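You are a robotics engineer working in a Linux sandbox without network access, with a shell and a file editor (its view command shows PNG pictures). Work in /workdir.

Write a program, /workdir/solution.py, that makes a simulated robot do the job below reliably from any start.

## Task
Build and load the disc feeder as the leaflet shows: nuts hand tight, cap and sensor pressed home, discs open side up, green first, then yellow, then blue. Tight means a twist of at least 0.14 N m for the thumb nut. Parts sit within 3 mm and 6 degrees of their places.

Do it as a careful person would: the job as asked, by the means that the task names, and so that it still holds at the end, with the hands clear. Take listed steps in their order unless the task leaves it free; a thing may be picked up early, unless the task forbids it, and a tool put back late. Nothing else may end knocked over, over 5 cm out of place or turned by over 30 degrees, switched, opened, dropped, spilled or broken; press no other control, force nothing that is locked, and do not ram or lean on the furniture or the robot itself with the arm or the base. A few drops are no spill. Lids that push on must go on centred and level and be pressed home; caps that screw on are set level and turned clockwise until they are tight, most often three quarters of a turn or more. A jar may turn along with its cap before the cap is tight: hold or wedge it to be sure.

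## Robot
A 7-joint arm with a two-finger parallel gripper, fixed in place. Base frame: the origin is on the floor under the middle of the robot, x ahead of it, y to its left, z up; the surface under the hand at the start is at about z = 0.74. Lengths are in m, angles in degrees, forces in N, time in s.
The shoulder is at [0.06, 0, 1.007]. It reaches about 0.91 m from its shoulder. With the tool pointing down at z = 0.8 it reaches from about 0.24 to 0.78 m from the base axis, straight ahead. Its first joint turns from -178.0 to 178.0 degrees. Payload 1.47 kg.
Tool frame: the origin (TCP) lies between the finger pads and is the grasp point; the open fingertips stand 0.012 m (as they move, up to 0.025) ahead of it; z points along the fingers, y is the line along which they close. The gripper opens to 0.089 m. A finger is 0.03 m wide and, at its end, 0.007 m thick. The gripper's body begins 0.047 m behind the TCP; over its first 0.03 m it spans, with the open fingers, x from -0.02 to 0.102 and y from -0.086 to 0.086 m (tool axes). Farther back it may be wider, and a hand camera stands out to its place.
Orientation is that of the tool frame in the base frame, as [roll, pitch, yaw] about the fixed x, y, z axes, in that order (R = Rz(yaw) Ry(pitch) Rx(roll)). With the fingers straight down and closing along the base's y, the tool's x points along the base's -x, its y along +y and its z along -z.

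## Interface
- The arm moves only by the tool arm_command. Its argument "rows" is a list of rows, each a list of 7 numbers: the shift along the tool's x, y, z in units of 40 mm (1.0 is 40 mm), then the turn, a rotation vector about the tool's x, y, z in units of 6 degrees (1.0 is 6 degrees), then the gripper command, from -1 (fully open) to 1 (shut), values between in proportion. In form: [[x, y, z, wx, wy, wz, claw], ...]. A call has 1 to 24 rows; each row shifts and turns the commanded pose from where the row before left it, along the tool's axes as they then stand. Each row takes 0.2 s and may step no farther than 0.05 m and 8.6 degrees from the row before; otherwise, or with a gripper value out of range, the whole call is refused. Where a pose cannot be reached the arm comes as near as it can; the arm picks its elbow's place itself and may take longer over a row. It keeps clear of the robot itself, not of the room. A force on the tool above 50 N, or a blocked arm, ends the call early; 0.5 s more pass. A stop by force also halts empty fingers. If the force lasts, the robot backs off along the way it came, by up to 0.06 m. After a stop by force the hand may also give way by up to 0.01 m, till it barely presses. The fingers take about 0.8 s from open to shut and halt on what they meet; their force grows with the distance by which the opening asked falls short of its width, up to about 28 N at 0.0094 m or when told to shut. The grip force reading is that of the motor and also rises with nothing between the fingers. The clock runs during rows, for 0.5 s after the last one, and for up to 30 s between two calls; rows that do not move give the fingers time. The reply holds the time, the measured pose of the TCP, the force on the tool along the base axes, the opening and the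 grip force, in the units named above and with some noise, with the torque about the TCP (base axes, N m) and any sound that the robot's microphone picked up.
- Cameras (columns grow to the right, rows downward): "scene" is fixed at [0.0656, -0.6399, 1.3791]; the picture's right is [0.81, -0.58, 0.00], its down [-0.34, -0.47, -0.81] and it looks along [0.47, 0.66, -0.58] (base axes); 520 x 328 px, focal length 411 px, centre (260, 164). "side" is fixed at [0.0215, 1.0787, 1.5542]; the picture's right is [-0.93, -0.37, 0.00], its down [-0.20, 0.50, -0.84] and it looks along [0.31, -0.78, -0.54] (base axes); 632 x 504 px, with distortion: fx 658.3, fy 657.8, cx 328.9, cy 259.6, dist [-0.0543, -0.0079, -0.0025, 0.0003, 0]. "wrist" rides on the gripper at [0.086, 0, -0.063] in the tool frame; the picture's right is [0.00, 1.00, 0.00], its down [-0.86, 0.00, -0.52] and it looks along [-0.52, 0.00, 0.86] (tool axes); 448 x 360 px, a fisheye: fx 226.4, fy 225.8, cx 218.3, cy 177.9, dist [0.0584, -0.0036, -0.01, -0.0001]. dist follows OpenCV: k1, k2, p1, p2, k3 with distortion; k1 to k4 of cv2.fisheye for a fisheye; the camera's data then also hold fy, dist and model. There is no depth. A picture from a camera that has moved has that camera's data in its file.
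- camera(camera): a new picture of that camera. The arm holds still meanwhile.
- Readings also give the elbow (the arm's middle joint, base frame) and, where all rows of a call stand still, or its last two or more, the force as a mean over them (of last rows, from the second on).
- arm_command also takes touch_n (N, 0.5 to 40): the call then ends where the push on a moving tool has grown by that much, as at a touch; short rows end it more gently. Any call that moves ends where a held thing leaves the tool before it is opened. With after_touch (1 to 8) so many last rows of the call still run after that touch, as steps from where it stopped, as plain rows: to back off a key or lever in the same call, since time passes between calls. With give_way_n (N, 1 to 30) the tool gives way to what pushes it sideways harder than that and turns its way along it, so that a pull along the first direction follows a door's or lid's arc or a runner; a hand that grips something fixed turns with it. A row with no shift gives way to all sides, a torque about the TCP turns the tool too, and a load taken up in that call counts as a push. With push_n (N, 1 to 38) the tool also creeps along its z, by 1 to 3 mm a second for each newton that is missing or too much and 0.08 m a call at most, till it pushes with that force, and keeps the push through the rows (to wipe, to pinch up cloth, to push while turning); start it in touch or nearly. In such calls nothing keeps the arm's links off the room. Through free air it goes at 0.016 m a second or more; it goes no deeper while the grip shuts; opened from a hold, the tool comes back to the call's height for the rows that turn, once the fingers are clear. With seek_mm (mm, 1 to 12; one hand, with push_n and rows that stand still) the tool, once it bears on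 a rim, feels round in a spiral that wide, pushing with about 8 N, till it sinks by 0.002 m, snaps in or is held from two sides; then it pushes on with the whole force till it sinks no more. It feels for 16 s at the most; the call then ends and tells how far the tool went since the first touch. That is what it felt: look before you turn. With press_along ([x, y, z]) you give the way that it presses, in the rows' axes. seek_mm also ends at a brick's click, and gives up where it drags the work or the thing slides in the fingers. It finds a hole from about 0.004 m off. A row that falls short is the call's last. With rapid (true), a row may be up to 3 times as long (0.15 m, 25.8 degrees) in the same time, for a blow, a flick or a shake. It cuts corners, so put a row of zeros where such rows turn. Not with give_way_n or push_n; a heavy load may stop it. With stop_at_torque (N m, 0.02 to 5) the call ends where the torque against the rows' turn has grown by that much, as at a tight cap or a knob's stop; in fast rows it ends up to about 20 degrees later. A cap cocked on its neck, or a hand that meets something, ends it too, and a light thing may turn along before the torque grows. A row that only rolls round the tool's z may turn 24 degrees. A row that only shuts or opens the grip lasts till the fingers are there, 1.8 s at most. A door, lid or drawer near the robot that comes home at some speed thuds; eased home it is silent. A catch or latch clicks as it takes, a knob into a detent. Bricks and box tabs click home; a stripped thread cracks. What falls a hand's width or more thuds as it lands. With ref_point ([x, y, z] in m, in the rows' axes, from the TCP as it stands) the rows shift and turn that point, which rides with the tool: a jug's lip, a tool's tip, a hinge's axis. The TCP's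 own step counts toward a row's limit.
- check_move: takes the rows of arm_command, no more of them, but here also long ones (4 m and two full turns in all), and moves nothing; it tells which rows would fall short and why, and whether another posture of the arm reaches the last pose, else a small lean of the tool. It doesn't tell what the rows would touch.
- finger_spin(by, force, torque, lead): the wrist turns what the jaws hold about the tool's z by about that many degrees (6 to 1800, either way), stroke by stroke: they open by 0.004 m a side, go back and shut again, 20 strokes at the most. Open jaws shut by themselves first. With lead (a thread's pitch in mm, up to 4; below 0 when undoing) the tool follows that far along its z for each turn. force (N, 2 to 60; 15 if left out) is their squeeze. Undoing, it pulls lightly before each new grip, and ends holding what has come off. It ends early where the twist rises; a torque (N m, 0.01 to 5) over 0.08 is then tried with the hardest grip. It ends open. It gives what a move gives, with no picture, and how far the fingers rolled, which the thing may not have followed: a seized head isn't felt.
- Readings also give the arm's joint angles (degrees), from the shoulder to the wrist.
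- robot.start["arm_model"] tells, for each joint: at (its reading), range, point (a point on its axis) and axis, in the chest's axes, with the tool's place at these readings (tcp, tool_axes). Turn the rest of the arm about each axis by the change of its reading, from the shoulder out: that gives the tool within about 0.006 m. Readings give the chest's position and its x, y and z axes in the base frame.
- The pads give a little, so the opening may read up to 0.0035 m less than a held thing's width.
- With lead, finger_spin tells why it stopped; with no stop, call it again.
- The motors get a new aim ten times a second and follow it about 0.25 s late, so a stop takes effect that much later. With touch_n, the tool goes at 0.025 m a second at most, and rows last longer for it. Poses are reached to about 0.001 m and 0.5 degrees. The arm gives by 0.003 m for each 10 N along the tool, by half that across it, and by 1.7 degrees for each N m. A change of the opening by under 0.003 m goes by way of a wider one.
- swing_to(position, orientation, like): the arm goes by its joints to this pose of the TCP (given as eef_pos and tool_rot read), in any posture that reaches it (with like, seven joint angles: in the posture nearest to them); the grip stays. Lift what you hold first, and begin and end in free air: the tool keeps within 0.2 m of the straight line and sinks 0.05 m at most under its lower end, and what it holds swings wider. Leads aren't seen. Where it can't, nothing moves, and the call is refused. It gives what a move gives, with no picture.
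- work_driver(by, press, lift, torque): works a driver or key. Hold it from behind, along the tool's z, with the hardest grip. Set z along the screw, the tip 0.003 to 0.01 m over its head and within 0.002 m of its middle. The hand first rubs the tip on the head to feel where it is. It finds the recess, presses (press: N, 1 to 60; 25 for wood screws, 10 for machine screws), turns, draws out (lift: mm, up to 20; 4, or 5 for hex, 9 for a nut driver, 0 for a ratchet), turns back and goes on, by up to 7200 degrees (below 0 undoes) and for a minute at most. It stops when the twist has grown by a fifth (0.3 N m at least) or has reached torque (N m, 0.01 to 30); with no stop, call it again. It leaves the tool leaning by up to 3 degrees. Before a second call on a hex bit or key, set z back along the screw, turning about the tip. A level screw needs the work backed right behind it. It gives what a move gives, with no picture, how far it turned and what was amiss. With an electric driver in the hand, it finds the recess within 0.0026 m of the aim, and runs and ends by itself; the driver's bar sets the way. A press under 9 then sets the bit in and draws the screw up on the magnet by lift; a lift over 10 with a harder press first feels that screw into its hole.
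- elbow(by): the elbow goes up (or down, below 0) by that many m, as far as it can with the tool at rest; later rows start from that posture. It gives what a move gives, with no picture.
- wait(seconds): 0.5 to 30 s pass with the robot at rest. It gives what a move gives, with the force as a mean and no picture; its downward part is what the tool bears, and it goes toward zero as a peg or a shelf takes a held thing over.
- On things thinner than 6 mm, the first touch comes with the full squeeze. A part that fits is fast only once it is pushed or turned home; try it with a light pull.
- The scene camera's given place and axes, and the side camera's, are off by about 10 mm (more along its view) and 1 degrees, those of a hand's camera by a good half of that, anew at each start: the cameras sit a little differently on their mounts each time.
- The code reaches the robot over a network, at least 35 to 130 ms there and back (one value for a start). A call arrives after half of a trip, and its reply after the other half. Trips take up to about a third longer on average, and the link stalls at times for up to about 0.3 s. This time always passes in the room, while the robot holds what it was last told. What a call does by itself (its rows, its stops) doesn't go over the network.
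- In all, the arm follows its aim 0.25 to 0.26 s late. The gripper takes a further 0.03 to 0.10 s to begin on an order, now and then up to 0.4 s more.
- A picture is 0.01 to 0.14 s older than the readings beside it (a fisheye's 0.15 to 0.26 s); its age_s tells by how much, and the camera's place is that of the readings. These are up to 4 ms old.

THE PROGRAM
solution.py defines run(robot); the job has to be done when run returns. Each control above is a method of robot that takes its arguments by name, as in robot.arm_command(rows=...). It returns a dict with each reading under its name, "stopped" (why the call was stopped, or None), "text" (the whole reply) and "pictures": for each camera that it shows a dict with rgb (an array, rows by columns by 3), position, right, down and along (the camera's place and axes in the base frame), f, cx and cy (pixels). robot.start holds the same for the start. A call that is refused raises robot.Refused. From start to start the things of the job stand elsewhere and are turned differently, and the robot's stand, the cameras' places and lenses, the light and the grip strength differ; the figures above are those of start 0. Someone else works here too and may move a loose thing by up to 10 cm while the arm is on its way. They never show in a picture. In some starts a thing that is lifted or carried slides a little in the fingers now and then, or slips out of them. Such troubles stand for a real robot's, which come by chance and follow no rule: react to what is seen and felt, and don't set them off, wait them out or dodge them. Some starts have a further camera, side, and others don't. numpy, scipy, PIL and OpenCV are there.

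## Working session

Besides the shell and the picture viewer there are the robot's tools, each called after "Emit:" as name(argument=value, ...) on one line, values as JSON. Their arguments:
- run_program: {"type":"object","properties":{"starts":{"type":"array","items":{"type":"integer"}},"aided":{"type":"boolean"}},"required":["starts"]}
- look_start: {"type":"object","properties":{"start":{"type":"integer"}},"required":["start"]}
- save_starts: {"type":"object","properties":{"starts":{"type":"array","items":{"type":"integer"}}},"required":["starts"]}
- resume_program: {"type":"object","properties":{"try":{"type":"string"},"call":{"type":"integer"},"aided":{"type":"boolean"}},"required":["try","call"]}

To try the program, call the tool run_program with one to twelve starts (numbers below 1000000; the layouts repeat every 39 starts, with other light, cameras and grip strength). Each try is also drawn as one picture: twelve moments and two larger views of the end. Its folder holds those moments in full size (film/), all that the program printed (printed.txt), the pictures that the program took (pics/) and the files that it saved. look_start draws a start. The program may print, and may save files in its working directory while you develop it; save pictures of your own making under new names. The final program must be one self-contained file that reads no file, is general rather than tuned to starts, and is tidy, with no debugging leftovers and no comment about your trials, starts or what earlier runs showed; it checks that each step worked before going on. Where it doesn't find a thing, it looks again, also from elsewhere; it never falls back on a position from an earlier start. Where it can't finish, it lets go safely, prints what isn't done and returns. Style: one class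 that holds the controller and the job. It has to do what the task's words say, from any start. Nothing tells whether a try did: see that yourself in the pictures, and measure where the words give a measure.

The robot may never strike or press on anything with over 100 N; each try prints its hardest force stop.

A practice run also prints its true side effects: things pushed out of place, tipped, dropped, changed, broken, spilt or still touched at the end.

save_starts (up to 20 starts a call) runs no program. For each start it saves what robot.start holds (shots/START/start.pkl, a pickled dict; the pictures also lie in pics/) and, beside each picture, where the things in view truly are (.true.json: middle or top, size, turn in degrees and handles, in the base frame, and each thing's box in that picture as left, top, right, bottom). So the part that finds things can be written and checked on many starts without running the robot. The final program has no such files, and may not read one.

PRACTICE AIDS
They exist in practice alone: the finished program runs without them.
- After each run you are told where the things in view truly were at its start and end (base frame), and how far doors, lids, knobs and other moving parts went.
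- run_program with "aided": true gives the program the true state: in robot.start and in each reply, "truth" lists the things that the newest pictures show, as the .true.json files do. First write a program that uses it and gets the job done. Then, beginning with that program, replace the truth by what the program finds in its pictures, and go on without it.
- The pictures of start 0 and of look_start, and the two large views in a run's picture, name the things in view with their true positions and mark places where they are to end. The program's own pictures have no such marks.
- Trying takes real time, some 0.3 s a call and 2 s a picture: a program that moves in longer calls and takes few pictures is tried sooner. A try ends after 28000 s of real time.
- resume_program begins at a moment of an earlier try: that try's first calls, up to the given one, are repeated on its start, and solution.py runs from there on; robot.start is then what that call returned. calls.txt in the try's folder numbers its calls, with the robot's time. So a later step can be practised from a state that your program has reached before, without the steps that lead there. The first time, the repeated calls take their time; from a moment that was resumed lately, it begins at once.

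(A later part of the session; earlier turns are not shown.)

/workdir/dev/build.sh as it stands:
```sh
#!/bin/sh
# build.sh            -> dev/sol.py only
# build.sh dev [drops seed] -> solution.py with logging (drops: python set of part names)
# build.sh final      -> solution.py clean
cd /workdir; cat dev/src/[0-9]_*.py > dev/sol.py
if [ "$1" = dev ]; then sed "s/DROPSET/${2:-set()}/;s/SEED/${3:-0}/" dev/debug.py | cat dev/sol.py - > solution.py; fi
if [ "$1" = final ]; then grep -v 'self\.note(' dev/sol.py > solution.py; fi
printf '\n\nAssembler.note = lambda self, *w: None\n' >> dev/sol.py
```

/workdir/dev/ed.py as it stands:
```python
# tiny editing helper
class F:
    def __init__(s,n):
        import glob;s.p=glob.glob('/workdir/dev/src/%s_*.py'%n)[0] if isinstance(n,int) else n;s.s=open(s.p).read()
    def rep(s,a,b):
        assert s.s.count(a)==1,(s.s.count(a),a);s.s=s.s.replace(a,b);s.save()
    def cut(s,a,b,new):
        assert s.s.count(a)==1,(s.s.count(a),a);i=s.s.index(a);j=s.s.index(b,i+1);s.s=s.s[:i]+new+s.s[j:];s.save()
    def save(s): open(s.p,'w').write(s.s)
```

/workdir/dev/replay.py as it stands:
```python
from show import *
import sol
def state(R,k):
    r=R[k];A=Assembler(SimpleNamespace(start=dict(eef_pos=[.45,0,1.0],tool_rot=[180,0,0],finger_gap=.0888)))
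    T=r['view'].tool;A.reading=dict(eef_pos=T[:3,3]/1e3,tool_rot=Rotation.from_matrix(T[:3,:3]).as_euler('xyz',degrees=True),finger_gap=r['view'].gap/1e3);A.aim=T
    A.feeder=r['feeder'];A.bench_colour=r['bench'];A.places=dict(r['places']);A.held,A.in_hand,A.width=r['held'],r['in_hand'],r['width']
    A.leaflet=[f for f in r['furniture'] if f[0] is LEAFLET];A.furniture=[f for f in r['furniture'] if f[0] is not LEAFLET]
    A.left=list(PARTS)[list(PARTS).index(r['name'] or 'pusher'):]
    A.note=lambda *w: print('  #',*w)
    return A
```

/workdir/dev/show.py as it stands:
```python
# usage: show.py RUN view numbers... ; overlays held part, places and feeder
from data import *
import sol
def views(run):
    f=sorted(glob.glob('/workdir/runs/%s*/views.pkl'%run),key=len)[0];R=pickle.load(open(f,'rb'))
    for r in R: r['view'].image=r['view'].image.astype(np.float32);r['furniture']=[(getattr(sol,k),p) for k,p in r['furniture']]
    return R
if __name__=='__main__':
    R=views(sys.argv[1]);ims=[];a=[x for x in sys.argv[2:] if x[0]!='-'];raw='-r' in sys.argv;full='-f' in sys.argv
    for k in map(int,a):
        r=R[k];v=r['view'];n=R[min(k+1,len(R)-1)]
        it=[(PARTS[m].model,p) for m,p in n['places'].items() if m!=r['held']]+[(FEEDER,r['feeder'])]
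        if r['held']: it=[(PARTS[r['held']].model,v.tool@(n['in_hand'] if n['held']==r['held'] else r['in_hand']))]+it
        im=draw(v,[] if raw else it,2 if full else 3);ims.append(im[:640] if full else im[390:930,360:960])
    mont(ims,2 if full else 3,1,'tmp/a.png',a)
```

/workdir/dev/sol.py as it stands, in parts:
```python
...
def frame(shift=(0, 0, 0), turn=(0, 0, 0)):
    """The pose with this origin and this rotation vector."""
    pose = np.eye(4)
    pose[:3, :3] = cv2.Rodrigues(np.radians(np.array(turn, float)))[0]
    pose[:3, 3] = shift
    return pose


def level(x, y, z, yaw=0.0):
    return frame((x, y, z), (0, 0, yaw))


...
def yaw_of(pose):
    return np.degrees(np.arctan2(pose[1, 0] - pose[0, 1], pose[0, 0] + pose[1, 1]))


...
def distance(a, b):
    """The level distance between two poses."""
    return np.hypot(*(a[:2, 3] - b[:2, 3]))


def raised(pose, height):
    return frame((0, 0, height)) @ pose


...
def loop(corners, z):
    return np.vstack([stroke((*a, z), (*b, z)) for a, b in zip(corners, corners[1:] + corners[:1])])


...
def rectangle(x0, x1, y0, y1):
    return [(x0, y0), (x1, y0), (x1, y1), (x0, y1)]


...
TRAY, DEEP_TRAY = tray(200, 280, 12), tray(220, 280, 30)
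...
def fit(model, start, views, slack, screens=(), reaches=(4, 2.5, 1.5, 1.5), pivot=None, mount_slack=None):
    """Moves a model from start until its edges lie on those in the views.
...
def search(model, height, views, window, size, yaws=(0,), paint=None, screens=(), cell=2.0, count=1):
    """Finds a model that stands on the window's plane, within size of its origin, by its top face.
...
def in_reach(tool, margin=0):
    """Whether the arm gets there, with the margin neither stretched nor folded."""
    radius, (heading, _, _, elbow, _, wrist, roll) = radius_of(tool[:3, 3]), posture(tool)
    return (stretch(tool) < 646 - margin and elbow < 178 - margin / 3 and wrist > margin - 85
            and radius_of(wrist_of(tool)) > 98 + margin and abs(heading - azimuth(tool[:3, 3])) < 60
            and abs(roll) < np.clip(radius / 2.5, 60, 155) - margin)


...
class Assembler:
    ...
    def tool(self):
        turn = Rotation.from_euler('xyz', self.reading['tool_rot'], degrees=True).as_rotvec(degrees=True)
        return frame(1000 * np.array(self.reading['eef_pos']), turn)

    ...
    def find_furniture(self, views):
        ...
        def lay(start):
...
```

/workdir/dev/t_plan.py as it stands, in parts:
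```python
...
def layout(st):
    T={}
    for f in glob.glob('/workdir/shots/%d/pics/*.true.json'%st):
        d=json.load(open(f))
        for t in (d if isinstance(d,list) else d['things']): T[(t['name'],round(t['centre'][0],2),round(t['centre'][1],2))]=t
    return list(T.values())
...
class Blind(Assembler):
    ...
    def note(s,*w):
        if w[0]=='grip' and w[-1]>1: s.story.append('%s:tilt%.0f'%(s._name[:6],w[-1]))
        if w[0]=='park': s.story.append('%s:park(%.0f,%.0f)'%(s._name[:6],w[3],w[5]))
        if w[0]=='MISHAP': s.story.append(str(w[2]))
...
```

```bash
cd /workdir/dev && cp -r src src_026 && cat > /tmp/e.py <<'EOF'
from ed import F
f=F(2)
f.rep("[loop(rectangle(1 - x, x - 1, 1 - y, y - 1), height)])","[loop(rectangle(2 - x, x - 2, 2 - y, y - 2), height)])")
f=F(3)
f.rep('''def colours(view, points, screens=()):''','''def fit_widely(model, start, views, step, screens=()):
    """The best fit of a thing that stands flat, from several starts a step apart."""
    return max((fit(model, start @ frame(step * shift), views, (5, 5, 0.1, 0.1, 0.1, 2), screens, (4, 2.5, 1.5))
                for shift in SHIFTS), key=lambda found: found.support)


def colours(view, points, screens=()):''')
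f.rep("MOUNT_SLACK = np.array([6, 6, 6, 0.8, 0.8, 0.8])\n","MOUNT_SLACK = np.array([6, 6, 6, 0.8, 0.8, 0.8])\nSHIFTS = np.array([(0, 0, 0), (1, 1, 0), (1, -1, 0), (-1, 1, 0), (-1, -1, 0)])\n")
f.rep("else 0.0\n\n\n\ndef blot","else 0.0\n\n\ndef blot")
f=F(6)
f.rep("""                    self.furniture.append((model, fit(model, pose, views, (5, 5, 0.1, 0.1, 0.1, 2), reaches=(4, 3)).pose))
""","""                    self.furniture.append((model, fit_widely(model, pose, views, 5).pose))

    def follow_trays(self, views):
        \"\"\"Corrects the places of the trays that the views show: they are loose and may have shifted.\"\"\"
        for k, (model, pose) in list(enumerate(self.furniture))[1:]:
            old = fit(model, pose, views, np.full(6, 0.01), self.leaflet, reaches=(1.5,))
            new = fit_widely(model, pose, views, 7, self.leaflet)
            self.note('tray', k, old.support, new.support, new.merit, distance(pose, new.pose))
            if new.merit > 40 and new.support > old.support + 0.15:
                self.furniture[k] = model, new.pose
""")
f.rep("""            shifts = step * np.array([(0, 0, 0), (1, 1, 0), (1, -1, 0), (-1, 1, 0), (-1, -1, 0)])
            return max((lay(frame(shift) @ start) for shift in shifts), key=lambda found: found.merit)""",
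"""            return max((lay(frame(step * shift) @ start) for shift in SHIFTS), key=lambda found: found.merit)""")
f.rep("""((-120, 0), (0, 0), (0, 35), (120, 0))]
""","""((-120, 0), (0, 0), (0, 35), (120, 0))]
        self.follow_trays(views)
""")
f.rep("""        if not (in_reach(tool) and in_reach(back) and in_reach(raised(tool, 70))):
            return None
""","""        doubt = sum(np.linalg.norm((tool - miss)[:3, 3]) < 7 and abs(tool[:3, 1] @ miss[:3, 1]) > 0.92
                    for miss in self.misses)
        if doubt > 1 or not (in_reach(tool) and in_reach(back) and in_reach(raised(tool, 70))):
            return None
""")
f.rep("""        doubt = sum(np.linalg.norm(tool[:3, 3] - miss[:3, 3]) < 9 and tool[:3, 1:3].ravel() @ miss[:3, 1:3].ravel() > 1.93
                    for miss in self.misses)
""","")
f.rep("""        raise LookupError(f'the hand has no room to grip the {name}')""","""        self.misses = []
        raise LookupError(f'the hand has no room to grip the {name}')""")
EOF
PYTHONPATH=$PYTHONPATH:. python3 /tmp/e.py && ./build.sh && cat > t_tray2.py <<'EOF'
from t_plan import layout
import importlib,sol;importlib.reload(sol)
from replay import *
from sol import fit
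import time
run=sys.argv[1]
R=views(run);st=int(run.split('start')[1]);A=state(R,20);V=[r['view'] for r in R[:10]]
T=[level(t['centre'][0]*1e3,t['centre'][1]*1e3,740,t['yaw']) for t in layout(st%39) if t['name']=='kitting tray']
A.note=lambda *w: None
A.find_furniture(V)
out=[run,len(T),[(m.high[2],round(min([distance(p,q) for q in T]+[99]),1)) for m,p in A.furniture[1:]]]
print(*out)
k=0
while k<len(R):
    if R[k].get('chain',[0,0])[1:2]==['search_near']:
        W=[r['view'] for r in R[k:k+4]];k+=4;keep=list(A.furniture)
        A.note=lambda *w: print('     ',np.array(w[1:]).round(2),end='')
        for off in (0,9):
            A.furniture=[keep[0]]+[(m,p@frame((off*.8,off*.6,0))) for m,p in keep[1:]]
            A.follow_trays(W);print('  ->',[round(distance(a[1],b[1]),1) for a,b in zip(keep,A.furniture)][1:])
        A.furniture=keep
        if k>120: break
    else: k+=1
EOF
nproc; ls ../runs | grep "^02[016]" | OMP_NUM_THREADS=1 xargs -P 6 -I{} sh -c 'python3 t_tray2.py {} > ../tmp/tr_{}.txt 2>&1'; cat ../tmp/tr_*.txt | cut -c1-200 | head -120
```

```text
2
020_start1 1 [(np.float64(30.0), 99), (np.float64(12.0), np.float64(0.5)), (np.float64(12.0), 99)]
020_start12 1 [(np.float64(30.0), 99), (np.float64(12.0), 99), (np.float64(12.0), np.float64(0.2))]
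020_start27 1 [(np.float64(30.0), 99), (np.float64(12.0), 99), (np.float64(12.0), np.float64(0.7))]
020_start34 2 [(np.float64(30.0), 99), (np.float64(12.0), np.float64(1.2)), (np.float64(12.0), np.float64(0.2))]
020_start37 0 [(np.float64(30.0), 99), (np.float64(12.0), 99), (np.float64(12.0), 99)]
020_start9 1 [(np.float64(30.0), 99), (np.float64(12.0), 99), (np.float64(12.0), np.float64(1.1))]
021_start1 1 [(np.float64(30.0), 99), (np.float64(12.0), 99), (np.float64(12.0), np.float64(0.8))]
      [ 1.    0.79  0.81 31.96  0.18]      [2.   0.15 0.98 4.93 3.2 ]      [ 3.    0.5   0.78 99.4   1.9 ]  -> [np.float64(0.0), np.float64(0.0), np.float64(1.9)]
      [ 1.    0.13  0.81 31.79  8.89]      [2.   0.22 0.98 4.94 6.29]      [ 3.    0.31  0.78 99.42  8.2 ]  -> [np.float64(9.0), np.float64(9.0), np.float64(1.9)]
021_start12 1 [(np.float64(30.0), 99), (np.float64(12.0), 99), (np.float64(12.0), np.float64(0.4))]
021_start27 1 [(np.float64(30.0), 99), (np.float64(12.0), 99), (np.float64(12.0), np.float64(0.7))]
021_start37 0 [(np.float64(30.0), 99), (np.float64(12.0), 99), (np.float64(12.0), 99)]
      [ 1.    0.72  0.74 13.64  1.95]      [ 2.    0.25  0.59 22.3   2.3 ]      [  3.     0.48   0.73 103.88   1.26]  -> [np.float64(0.0), np.float64(0.0), np.float64(1.3)]
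      [ 1.    0.24  0.74 13.63  9.59]      [ 2.    0.05  0.59 23.64  8.36]      [  3.     0.14   0.73 103.99  10.13]  -> [np.float64(9.0), np.float64(9.0), np.float64(1.3)]
      [ 1.    0.4   0.58 92.98  2.8 ]      [ 2.    0.47  0.62 80.8   1.45]      [3.   0.37 0.53 4.19 9.3 ]  -> [np.float64(2.8), np.float64(0.0), np.float64(0.0)]
      [ 1.    0.12  0.47 57.69  4.51]      [ 2.    0.14  0.62 80.58  9.99]      [ 3.    0.21  0.45  2.8  11.99]  -> [np.float64(6.2), np.float64(1.4), np.float64(9.0)]
      [  1.     0.52   0.68 127.78   2.66]      [ 2.    0.57  0.59 74.41  1.45]      [3.   0.48 0.63 6.31 5.73]  -> [np.float64(2.7), np.float64(0.0), np.float64(0.0)]
      [  1.     0.17   0.69 129.78  11.1 ]      [ 2.    0.09  0.59 74.39 10.14]      [ 3.    0.16  0.62  6.04 12.27]  -> [np.float64(2.7), np.float64(1.4), np.float64(9.0)]
      [  1.     0.51   0.67 139.15   2.46]      [  2.     0.57   0.64 111.04   1.19]      [3.   0.49 0.55 5.44 3.04]  -> [np.float64(2.5), np.float64(0.0), np.float64(0.0)]
      [  1.     0.17   0.67 137.84  10.95]      [  2.     0.07   0.64 111.05   9.95]      [ 3.    0.23  0.55  5.37 11.53]  -> [np.float64(2.4), np.float64(1.2), np.float64(9.0)]
      [  1.     0.52   0.65 108.06   1.28]      [ 2.    0.45  0.58 87.42  1.59]      [3.   0.39 0.45 3.94 2.94]  -> [np.float64(0.0), np.float64(0.0), np.float64(0.0)]
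      [  1.     0.12   0.66 109.45   8.65]      [ 2.    0.12  0.58 87.33  9.76]      [ 3.    0.17  0.45  3.95 11.87]  -> [np.float64(1.3), np.float64(1.6), np.float64(9.0)]
026_start10 1 [(np.float64(30.0), 99), (np.float64(12.0), 99), (np.float64(12.0), np.float64(0.2))]
      [1.   0.72 0.79 3.75 1.24]      [ 2.    0.46  0.82 34.83  2.13]      [  3.     0.49   0.62 107.99   0.57]  -> [np.float64(0.0), np.float64(0.0), np.float64(0.0)]
      [1.   0.41 0.79 3.73 9.19]      [ 2.    0.14  0.81 34.7   7.58]      [  3.     0.08   0.62 109.35   8.37]  -> [np.float64(9.0), np.float64(9.0), np.float64(0.7)]
026_start12 1 [(np.float64(30.0), 99), (np.float64(12.0), 99), (np.float64(12.0), np.float64(0.3))]
      [ 1.    0.85  0.86  3.79 10.35]      [  2.     0.56   0.69 117.04   0.54]      [ 3.    0.61  0.8  13.87  2.36]  -> [np.float64(0.0), np.float64(0.0), np.float64(0.0)]
      [1.   0.35 0.91 4.08 9.15]      [  2.     0.15   0.69 116.88   8.71]      [ 3.    0.09  0.8  13.85  7.08]  -> [np.float64(9.0), np.float64(0.5), np.float64(9.0)]
026_start14 1 [(np.float64(30.0), 99), (np.float64(12.0), np.float64(1.0)), (np.float64(12.0), 99)]
      [ 1.    0.66  0.85 86.07  1.07]      [  2.     0.46   0.69 101.77   1.7 ]      [ 3.    0.61  0.73 10.4   6.73]  -> [np.float64(1.1), np.float64(1.7), np.float64(0.0)]
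      [ 1.    0.2   0.85 86.14  9.01]      [  2.     0.2    0.69 101.92   9.36]      [ 3.    0.15  0.65  8.31 12.59]  -> [np.float64(1.1), np.float64(1.7), np.float64(9.0)]
      [1.   0.77 0.8  1.42 1.17]      [ 2.    0.62  0.78 18.15  2.29]      [  3.     0.48   0.57 113.59   0.54]  -> [np.float64(0.0), np.float64(0.0), np.float64(0.0)]
      [1.   0.46 0.8  1.43 8.  ]      [ 2.    0.15  0.78 18.02  6.78]      [  3.     0.19   0.58 114.2    8.51]  -> [np.float64(9.0), np.float64(9.0), np.float64(0.5)]
026_start17 1 [(np.float64(30.0), 99), (np.float64(12.0), 99), (np.float64(12.0), np.float64(0.9))]
026_start2 1 [(np.float64(30.0), 99), (np.float64(12.0), np.float64(0.1)), (np.float64(12.0), 99)]
      [ 1.    0.72  0.81 35.05  1.69]      [ 2.    0.41  0.83 74.12  2.15]      [3.   0.45 0.59 2.81 9.12]  -> [np.float64(0.0), np.float64(2.2), np.float64(0.0)]
      [ 1.    0.08  0.81 34.98 10.41]      [ 2.    0.46  0.83 73.65  9.04]      [3.   0.5  0.6  2.84 1.43]  -> [np.float64(9.0), np.float64(2.1), np.float64(9.0)]
026_start7 1 [(np.float64(30.0), 99), (np.float64(12.0), np.float64(0.4)), (np.float64(12.0), 99)]
      [1.   0.9  0.94 3.6  1.29]      [ 2.    0.66  0.71 13.08  7.02]      [  3.     0.34   0.65 128.47   6.33]  -> [np.float64(0.0), np.float64(0.0), np.float64(6.3)]
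      [1.   0.42 0.94 3.56 9.94]      [ 2.    0.13  0.78 15.97 16.95]      [  3.     0.12   0.67 133.07  13.25]  -> [np.float64(9.0), np.float64(9.0), np.float64(6.4)]
      [1.   0.87 0.93 3.73 1.66]      [ 2.    0.69  0.7  12.96  7.02]      [ 3.    0.34  0.56 93.9   6.35]  -> [np.float64(0.0), np.float64(0.0), np.float64(6.3)]
      [1.   0.52 0.92 3.64 8.98]      [ 2.    0.16  0.71 13.81 16.81]      [  3.     0.11   0.67 134.12  13.39]  -> [np.float64(9.0), np.float64(9.0), np.float64(6.4)]
      [1.   0.81 0.92 3.7  2.29]      [ 2.    0.7   0.68 12.56  6.98]      [  3.     0.35   0.68 138.99   6.32]  -> [np.float64(0.0), np.float64(0.0), np.float64(6.3)]
      [ 1.    0.4   0.91  3.59 10.28]      [ 2.    0.1   0.79 16.62 16.3 ]      [  3.     0.11   0.67 133.58  13.36]  -> [np.float64(9.0), np.float64(9.0), np.float64(6.3)]
      [1.   0.85 0.91 3.46 1.61]      [ 2.    0.71  0.71 13.21  0.55]      [  3.     0.33   0.63 121.31   6.39]  -> [np.float64(0.0), np.float64(0.0), np.float64(6.4)]
      [1.   0.44 0.9  3.33 9.57]      [ 2.    0.12  0.73 14.44 16.  ]      [  3.     0.1    0.68 138.    13.32]  -> [np.float64(9.0), np.float64(9.0), np.float64(6.4)]
      [1.   0.91 0.94 3.64 1.27]      [ 2.    0.66  0.72 13.55  7.02]      [  3.     0.33   0.64 124.69   6.38]  -> [np.float64(0.0), np.float64(0.0), np.float64(6.4)]
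      [ 1.    0.4   0.94  3.6  10.23]      [ 2.    0.14  0.78 16.09 17.03]      [  3.     0.11   0.65 128.2   13.28]  -> [np.float64(9.0), np.float64(9.0), np.float64(6.4)]
      [1.   0.86 0.93 3.68 1.8 ]      [ 2.    0.73  0.74 14.31  6.98]      [  3.     0.34   0.67 137.13   6.37]  -> [np.float64(0.0), np.float64(0.0), np.float64(6.4)]
      [ 1.    0.39  0.92  3.65 10.35]      [ 2.    0.1   0.79 16.51 16.39]      [  3.     0.11   0.68 140.81  13.28]  -> [np.float64(9.0), np.float64(9.0), np.float64(6.4)]
      [1.   0.89 0.89 3.66 0.62]      [ 2.    0.65  0.68 12.41  6.99]      [  3.     0.33   0.67 135.87   6.47]  -> [np.float64(0.0), np.float64(0.0), np.float64(6.5)]
      [1.   0.5  0.89 3.53 9.09]      [ 2.    0.2   0.69 12.59  6.61]      [  3.     0.11   0.69 140.96  13.24]  -> [np.float64(9.0), np.float64(9.0), np.float64(6.4)]
      [1.   0.87 0.92 3.64 1.71]      [ 2.    0.72  0.73 14.11  7.  ]      [  3.     0.35   0.64 124.22   6.43]  -> [np.float64(0.0), np.float64(0.0), np.float64(6.4)]
      [ 1.    0.36  0.92  3.63 10.54]      [ 2.    0.17  0.82 17.46 16.73]      [  3.     0.12   0.65 129.49  13.32]  -> [np.float64(9.0), np.float64(9.0), np.float64(6.4)]
      [1.   0.91 0.93 3.69 1.02]      [ 2.    0.75  0.76 14.87  7.02]      [  3.     0.34   0.65 126.98   6.37]  -> [np.float64(0.0), np.float64(0.0), np.float64(6.4)]
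      [1.   0.43 0.92 3.68 9.88]      [ 2.    0.15  0.77 15.71 17.04]      [  3.     0.11   0.68 139.92  13.38]  -> [np.float64(9.0), np.float64(9.0), np.float64(6.4)]
      [1.   0.84 0.91 3.65 1.88]      [ 2.    0.77  0.78 15.45  6.98]      [  3.     0.37   0.69 141.05   6.24]  -> [np.float64(0.0), np.float64(0.0), np.float64(6.2)]
      [ 1.    0.38  0.9   3.69 10.12]      [ 2.    0.11  0.78 15.58 10.38]      [  3.     0.11   0.68 138.3   13.12]  -> [np.float64(9.0), np.float64(9.0), np.float64(6.3)]
      [1.   0.91 0.91 3.36 0.47]      [ 2.    0.65  0.7  12.62  7.07]      [  3.     0.32   0.64 124.39   6.28]  -> [np.float64(0.0), np.float64(0.0), np.float64(6.3)]
      [1.   0.51 0.91 3.3  9.69]      [ 2.    0.2   0.81 17.14 17.79]      [  3.     0.12   0.66 131.53  13.17]  -> [np.float64(9.0), np.float64(9.0), np.float64(6.4)]
```

```bash
cd /workdir/dev && ls ../runs/026_start7 | head; cat show.py | head -60; cat > t_tray3.py <<'EOF'
from t_plan import layout
import importlib,sol;importlib.reload(sol)
from replay import *
from sol import fit
run='026_start7'
R=views(run);A=state(R,20);V=[r['view'] for r in R[:10]]
A.note=lambda *w: None
print([p[:3,3] for m,p in A.furniture])
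A.find_furniture(V)
print([(p[:3,3],yaw_of(p)) for m,p in A.furniture])
for score,pose in search(TRAY,12,V,A.feeder,(620,240),np.arange(-90,90,2.5),screens=A.leaflet,cell=4,count=3):
    print(score,pose[:3,3],yaw_of(pose))
    for x in (-10,-5,0,5,10):
      for y in (-10,-5,0,5,10):
        f=fit(TRAY,pose@frame((x,y,0)),V,(5,5,.1,.1,.1,2),reaches=(4,2.5,1.5));print('   ',x,y,f.pose[:2,3],round(yaw_of(f.pose),1),round(f.support,2))
EOF
OMP_NUM_THREADS=1 python3 t_tray3.py
```

```text
calls.txt
film
film.png
log.txt
pics
printed.txt
solution.py
views.pkl
# usage: show.py RUN view numbers... ; overlays held part, places and feeder
from data import *
import sol
def views(run):
    f=sorted(glob.glob('/workdir/runs/%s*/views.pkl'%run),key=len)[0];R=pickle.load(open(f,'rb'))
    for r in R: r['view'].image=r['view'].image.astype(np.float32);r['furniture']=[(getattr(sol,k),p) for k,p in r['furniture']]
    return R
if __name__=='__main__':
    R=views(sys.argv[1]);ims=[];a=[x for x in sys.argv[2:] if x[0]!='-'];raw='-r' in sys.argv;full='-f' in sys.argv
    for k in map(int,a):
        r=R[k];v=r['view'];n=R[min(k+1,len(R)-1)]
        it=[(PARTS[m].model,p) for m,p in n['places'].items() if m!=r['held']]+[(FEEDER,r['feeder'])]
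        if r['held']: it=[(PARTS[r['held']].model,v.tool@(n['in_hand'] if n['held']==r['held'] else r['in_hand']))]+it
        im=draw(v,[] if raw else it,2 if full else 3);ims.append(im[:640] if full else im[390:930,360:960])
    mont(ims,2 if full else 3,1,'tmp/a.png',a)
[array([465.14, 345.05, 739.94]), array([ 45.87, 687.66, 739.36]), array([247.02, 529.03, 739.26]), array([661.23, 145.93, 739.96]), array([657.29, 579.1 , 739.98])]
[(array([465.14, 345.05, 739.94]), np.float64(-44.97964168909803)), (array([ 46.03, 687.12, 739.5 ]), np.float64(-45.05871658638762)), (array([246.24, 528.63, 739.46]), np.float64(-45.01813074732383)), (array([660.25, 144.34, 740.06]), np.float64(-39.758378864113574))]
0.893090009689331 [252.95 528.82 739.67] -44.97964168909803
    -10 -10 [246.21 528.6 ] -45.0 0.63
    -10 -5 [246.23 528.64] -45.0 0.63
    -10 0 [246.27 528.67] -45.0 0.63
    -10 5 [250.5  532.85] -45.0 0.55
    -10 10 [250.52 532.87] -45.0 0.55
    -5 -10 [246.22 528.6 ] -45.0 0.63
    -5 -5 [246.24 528.63] -45.0 0.63
    -5 0 [246.28 528.67] -45.0 0.63
    -5 5 [250.51 532.84] -45.0 0.55
    -5 10 [250.53 532.86] -45.0 0.54
    0 -10 [246.23 528.59] -45.0 0.63
    0 -5 [246.27 528.62] -45.0 0.63
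    0 0 [246.3  528.65] -45.0 0.63
    0 5 [250.53 532.83] -45.0 0.55
    0 10 [250.55 532.84] -45.0 0.54
    5 -10 [249.67 525.29] -44.9 0.43
    5 -5 [249.49 525.51] -45.0 0.43
    5 0 [249.16 525.96] -45.1 0.43
    5 5 [253.48 529.99] -44.9 0.36
    5 10 [253.5  530.03] -45.0 0.35
    10 -10 [250.23 524.71] -45.0 0.44
    10 -5 [250.27 524.74] -45.0 0.44
    10 0 [250.3  524.77] -45.0 0.43
    10 5 [254.51 528.94] -45.0 0.36
    10 10 [254.54 528.95] -45.0 0.36
0.8735425472259521 [663.2  147.13 740.22] -39.97964168909804
    -10 -10 [652.31 143.42] -39.7 0.49
    -10 -5 [656.07 147.95] -39.7 0.37
    -10 0 [656.11 148.02] -39.7 0.37
    -10 5 [656.17 148.14] -39.7 0.36
    -10 10 [658.59 151.05] -39.8 0.32
    -5 -10 [656.41 139.94] -39.6 0.61
    -5 -5 [660.18 144.46] -39.7 0.49
    -5 0 [660.21 144.51] -39.7 0.49
    -5 5 [660.3  144.62] -39.8 0.47
    -5 10 [662.83 147.66] -39.8 0.43
    0 -10 [656.48 139.89] -39.7 0.61
    0 -5 [660.25 144.37] -39.7 0.49
    0 0 [660.25 144.47] -39.7 0.49
    0 5 [660.35 144.58] -39.8 0.47
    0 10 [662.85 147.6 ] -39.8 0.43
    5 -10 [656.5  139.88] -39.7 0.62
    5 -5 [660.25 144.34] -39.8 0.49
    5 0 [660.28 144.45] -39.7 0.49
    5 5 [660.36 144.55] -39.8 0.47
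    5 10 [662.87 147.59] -39.8 0.43
    10 -10 [658.91 137.95] -39.9 0.46
    10 -5 [661.07 143.72] -40.1 0.41
    10 0 [661.22 143.71] -40.0 0.4
    10 5 [661.46 143.86] -40.2 0.38
    10 10 [663.88 146.39] -40.5 0.32
0.8253820538520813 [ 46.41 689.97 739.42] -44.97964168909803
    -10 -10 [ 36.43 681.06] -45.1 0.43
    -10 -5 [ 46.57 691.32] -45.4 0.48
    -10 0 [ 47.25 692.06] -45.5 0.48
    -10 5 [ 47.98 692.64] -45.3 0.49
    -10 10 [ 48.05 692.71] -45.3 0.49
    -5 -10 [ 36.44 681.05] -45.1 0.43
    -5 -5 [ 46.59 691.31] -45.4 0.48
    -5 0 [ 47.28 692.07] -45.5 0.48
    -5 5 [ 47.91 692.59] -45.3 0.49
    -5 10 [ 48.05 692.7 ] -45.3 0.49
    0 -10 [ 36.45 681.03] -45.1 0.43
    0 -5 [ 46.59 691.3 ] -45.4 0.48
    0 0 [ 47.24 692.02] -45.5 0.48
    0 5 [ 47.9  692.56] -45.4 0.49
    0 10 [ 48.05 692.68] -45.3 0.49
    5 -10 [ 36.45 681.03] -45.1 0.43
    5 -5 [ 46.6  691.29] -45.4 0.48
    5 0 [ 47.25 692.02] -45.5 0.48
    5 5 [ 47.81 692.48] -45.4 0.48
    5 10 [ 48.06 692.68] -45.3 0.49
    10 -10 [ 45.43 671.87] -44.5 0.37
    10 -5 [ 54.24 681.78] -44.2 0.38
    10 0 [ 54.77 683.87] -45.7 0.42
    10 5 [ 55.15 685.21] -44.8 0.41
    10 10 [ 55.26 685.18] -44.8 0.41
```

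```bash
cd /workdir/dev && cat > /tmp/e.py <<'EOF'
from ed import F
f=F(3)
f.cut('def fit_widely','def colours(','''def fit_widely(model, pose, views, screens):
    """The best fit of a big thing that stands flat, from several starts round a pose."""
    for _ in range(2):
        best = max((fit(model, pose @ frame(5 * shift), views, (5, 5, 0.1, 0.1, 0.1, 2), screens, (4, 2.5, 1.5))
                    for shift in SHIFTS), key=lambda found: found.support)
        pose = best.pose
    return best


''')
f=F(6)
f.rep("fit_widely(model, pose, views, 5).pose","fit_widely(model, pose, views, self.leaflet).pose")
f.rep("fit_widely(model, pose, views, 7, self.leaflet)","fit_widely(model, pose, views, self.leaflet)")
EOF
PYTHONPATH=$PYTHONPATH:. python3 /tmp/e.py && ./build.sh && sed -i 's/if k>120: break/break/' t_tray2.py && time (ls ../runs | grep "^02[016]" | OMP_NUM_THREADS=1 xargs -P 2 -I{} sh -c 'python3 t_tray2.py {} > ../tmp/tr_{}.txt 2>&1'); cat ../tmp/tr_*.txt | sed 's/np.float64//g' | cut -c1-200 | head -60
```

```text
020_start1 1 [((30.0), 99), ((12.0), (0.5)), ((12.0), 99)]
020_start12 1 [((30.0), 99), ((12.0), 99), ((12.0), (0.2))]
020_start27 1 [((30.0), 99), ((12.0), 99), ((12.0), (0.7))]
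020_start34 2 [((30.0), 99), ((12.0), (1.2)), ((12.0), (0.2))]
020_start37 0 [((30.0), 99), ((12.0), 99), ((12.0), 99)]
020_start9 1 [((30.0), 99), ((12.0), 99), ((12.0), (1.2))]
021_start1 1 [((30.0), 99), ((12.0), 99), ((12.0), (1.0))]
      [ 1.    0.78  0.81 32.1   0.63]      [2.   0.17 0.99 4.96 3.57]      [  3.     0.51   0.79 101.73   1.88]  -> [(0.0), (0.0), (1.9)]
      [ 1.    0.12  0.81 32.03  9.39]      [2.   0.2  0.98 4.92 4.89]      [  3.     0.3    0.79 101.83   8.18]  -> [(9.0), (9.0), (1.9)]
021_start12 1 [((30.0), 99), ((12.0), 99), ((12.0), (0.4))]
021_start27 1 [((30.0), 99), ((12.0), 99), ((12.0), (0.8))]
021_start37 0 [((30.0), 99), ((12.0), 99), ((12.0), 99)]
      [ 1.    0.69  0.74 13.56  2.16]      [ 2.    0.29  0.59 22.52  2.03]      [  3.     0.52   0.74 107.08   1.08]  -> [(0.0), (0.0), (1.1)]
      [ 1.    0.22  0.74 13.53 10.28]      [ 2.    0.04  0.61 24.65  7.93]      [  3.     0.14   0.74 106.96   9.96]  -> [(9.0), (9.0), (1.1)]
026_start10 1 [((30.0), 99), ((12.0), 99), ((12.0), (0.3))]
      [1.   0.74 0.79 3.8  1.11]      [ 2.    0.56  0.83 35.48  1.65]      [  3.     0.48   0.6  100.4    0.53]  -> [(0.0), (0.0), (0.0)]
      [1.   0.38 0.8  3.86 9.19]      [ 2.    0.13  0.82 35.28  7.93]      [  3.     0.08   0.66 123.66   8.21]  -> [(9.0), (9.0), (0.9)]
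026_start12 1 [((30.0), 99), ((12.0), 99), ((12.0), (0.3))]
      [1.   0.8  0.87 3.92 9.95]      [  2.     0.58   0.74 134.63   0.43]      [ 3.    0.63  0.8  13.89  2.2 ]  -> [(0.0), (0.4), (0.0)]
      [1.   0.31 0.88 3.89 9.25]      [  2.     0.15   0.74 134.6    8.66]      [ 3.    0.08  0.8  14.    6.85]  -> [(9.0), (0.4), (9.0)]
026_start14 1 [((30.0), 99), ((12.0), (1.1)), ((12.0), 99)]
      [ 1.    0.71  0.85 86.37  0.91]      [  2.     0.45   0.74 113.91   1.32]      [3.   0.64 0.7  9.52 6.19]  -> [(0.0), (1.3), (0.0)]
      [ 1.    0.19  0.85 86.44  8.99]      [  2.     0.2    0.74 113.89   8.95]      [ 3.    0.19  0.69  9.39 13.87]  -> [(0.9), (1.3), (9.0)]
026_start17 1 [((30.0), 99), ((12.0), 99), ((12.0), (0.9))]
026_start2 1 [((30.0), 99), ((12.0), (0.1)), ((12.0), 99)]
      [ 1.    0.66  0.81 34.75  1.85]      [ 2.    0.44  0.88 80.39  1.85]      [ 3.    0.51  0.64  3.26 10.79]  -> [(0.0), (1.9), (0.0)]
      [ 1.    0.08  0.81 34.77 10.54]      [ 2.    0.42  0.88 80.39  8.25]      [ 3.    0.45  0.64  3.33 10.91]  -> [(9.0), (1.9), (9.0)]
026_start7 1 [((30.0), 99), ((12.0), (0.5)), ((12.0), 99)]
      [1.   0.87 0.95 3.63 4.84]      [ 2.    0.66  0.68 12.18  5.21]      [  3.     0.58   0.72 151.     0.99]  -> [(0.0), (0.0), (0.0)]
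      [ 1.    0.37  0.94  3.59 10.08]      [ 2.    0.08  0.81 17.13 18.35]      [  3.     0.19   0.71 148.73   8.52]  -> [(9.0), (9.0), (1.1)]
real	0m48.716s
user	1m33.087s
sys	0m2.747s
```

```bash
cd /workdir && dev/build.sh dev && python3 -m py_compile solution.py
```

```text
(no output)
```

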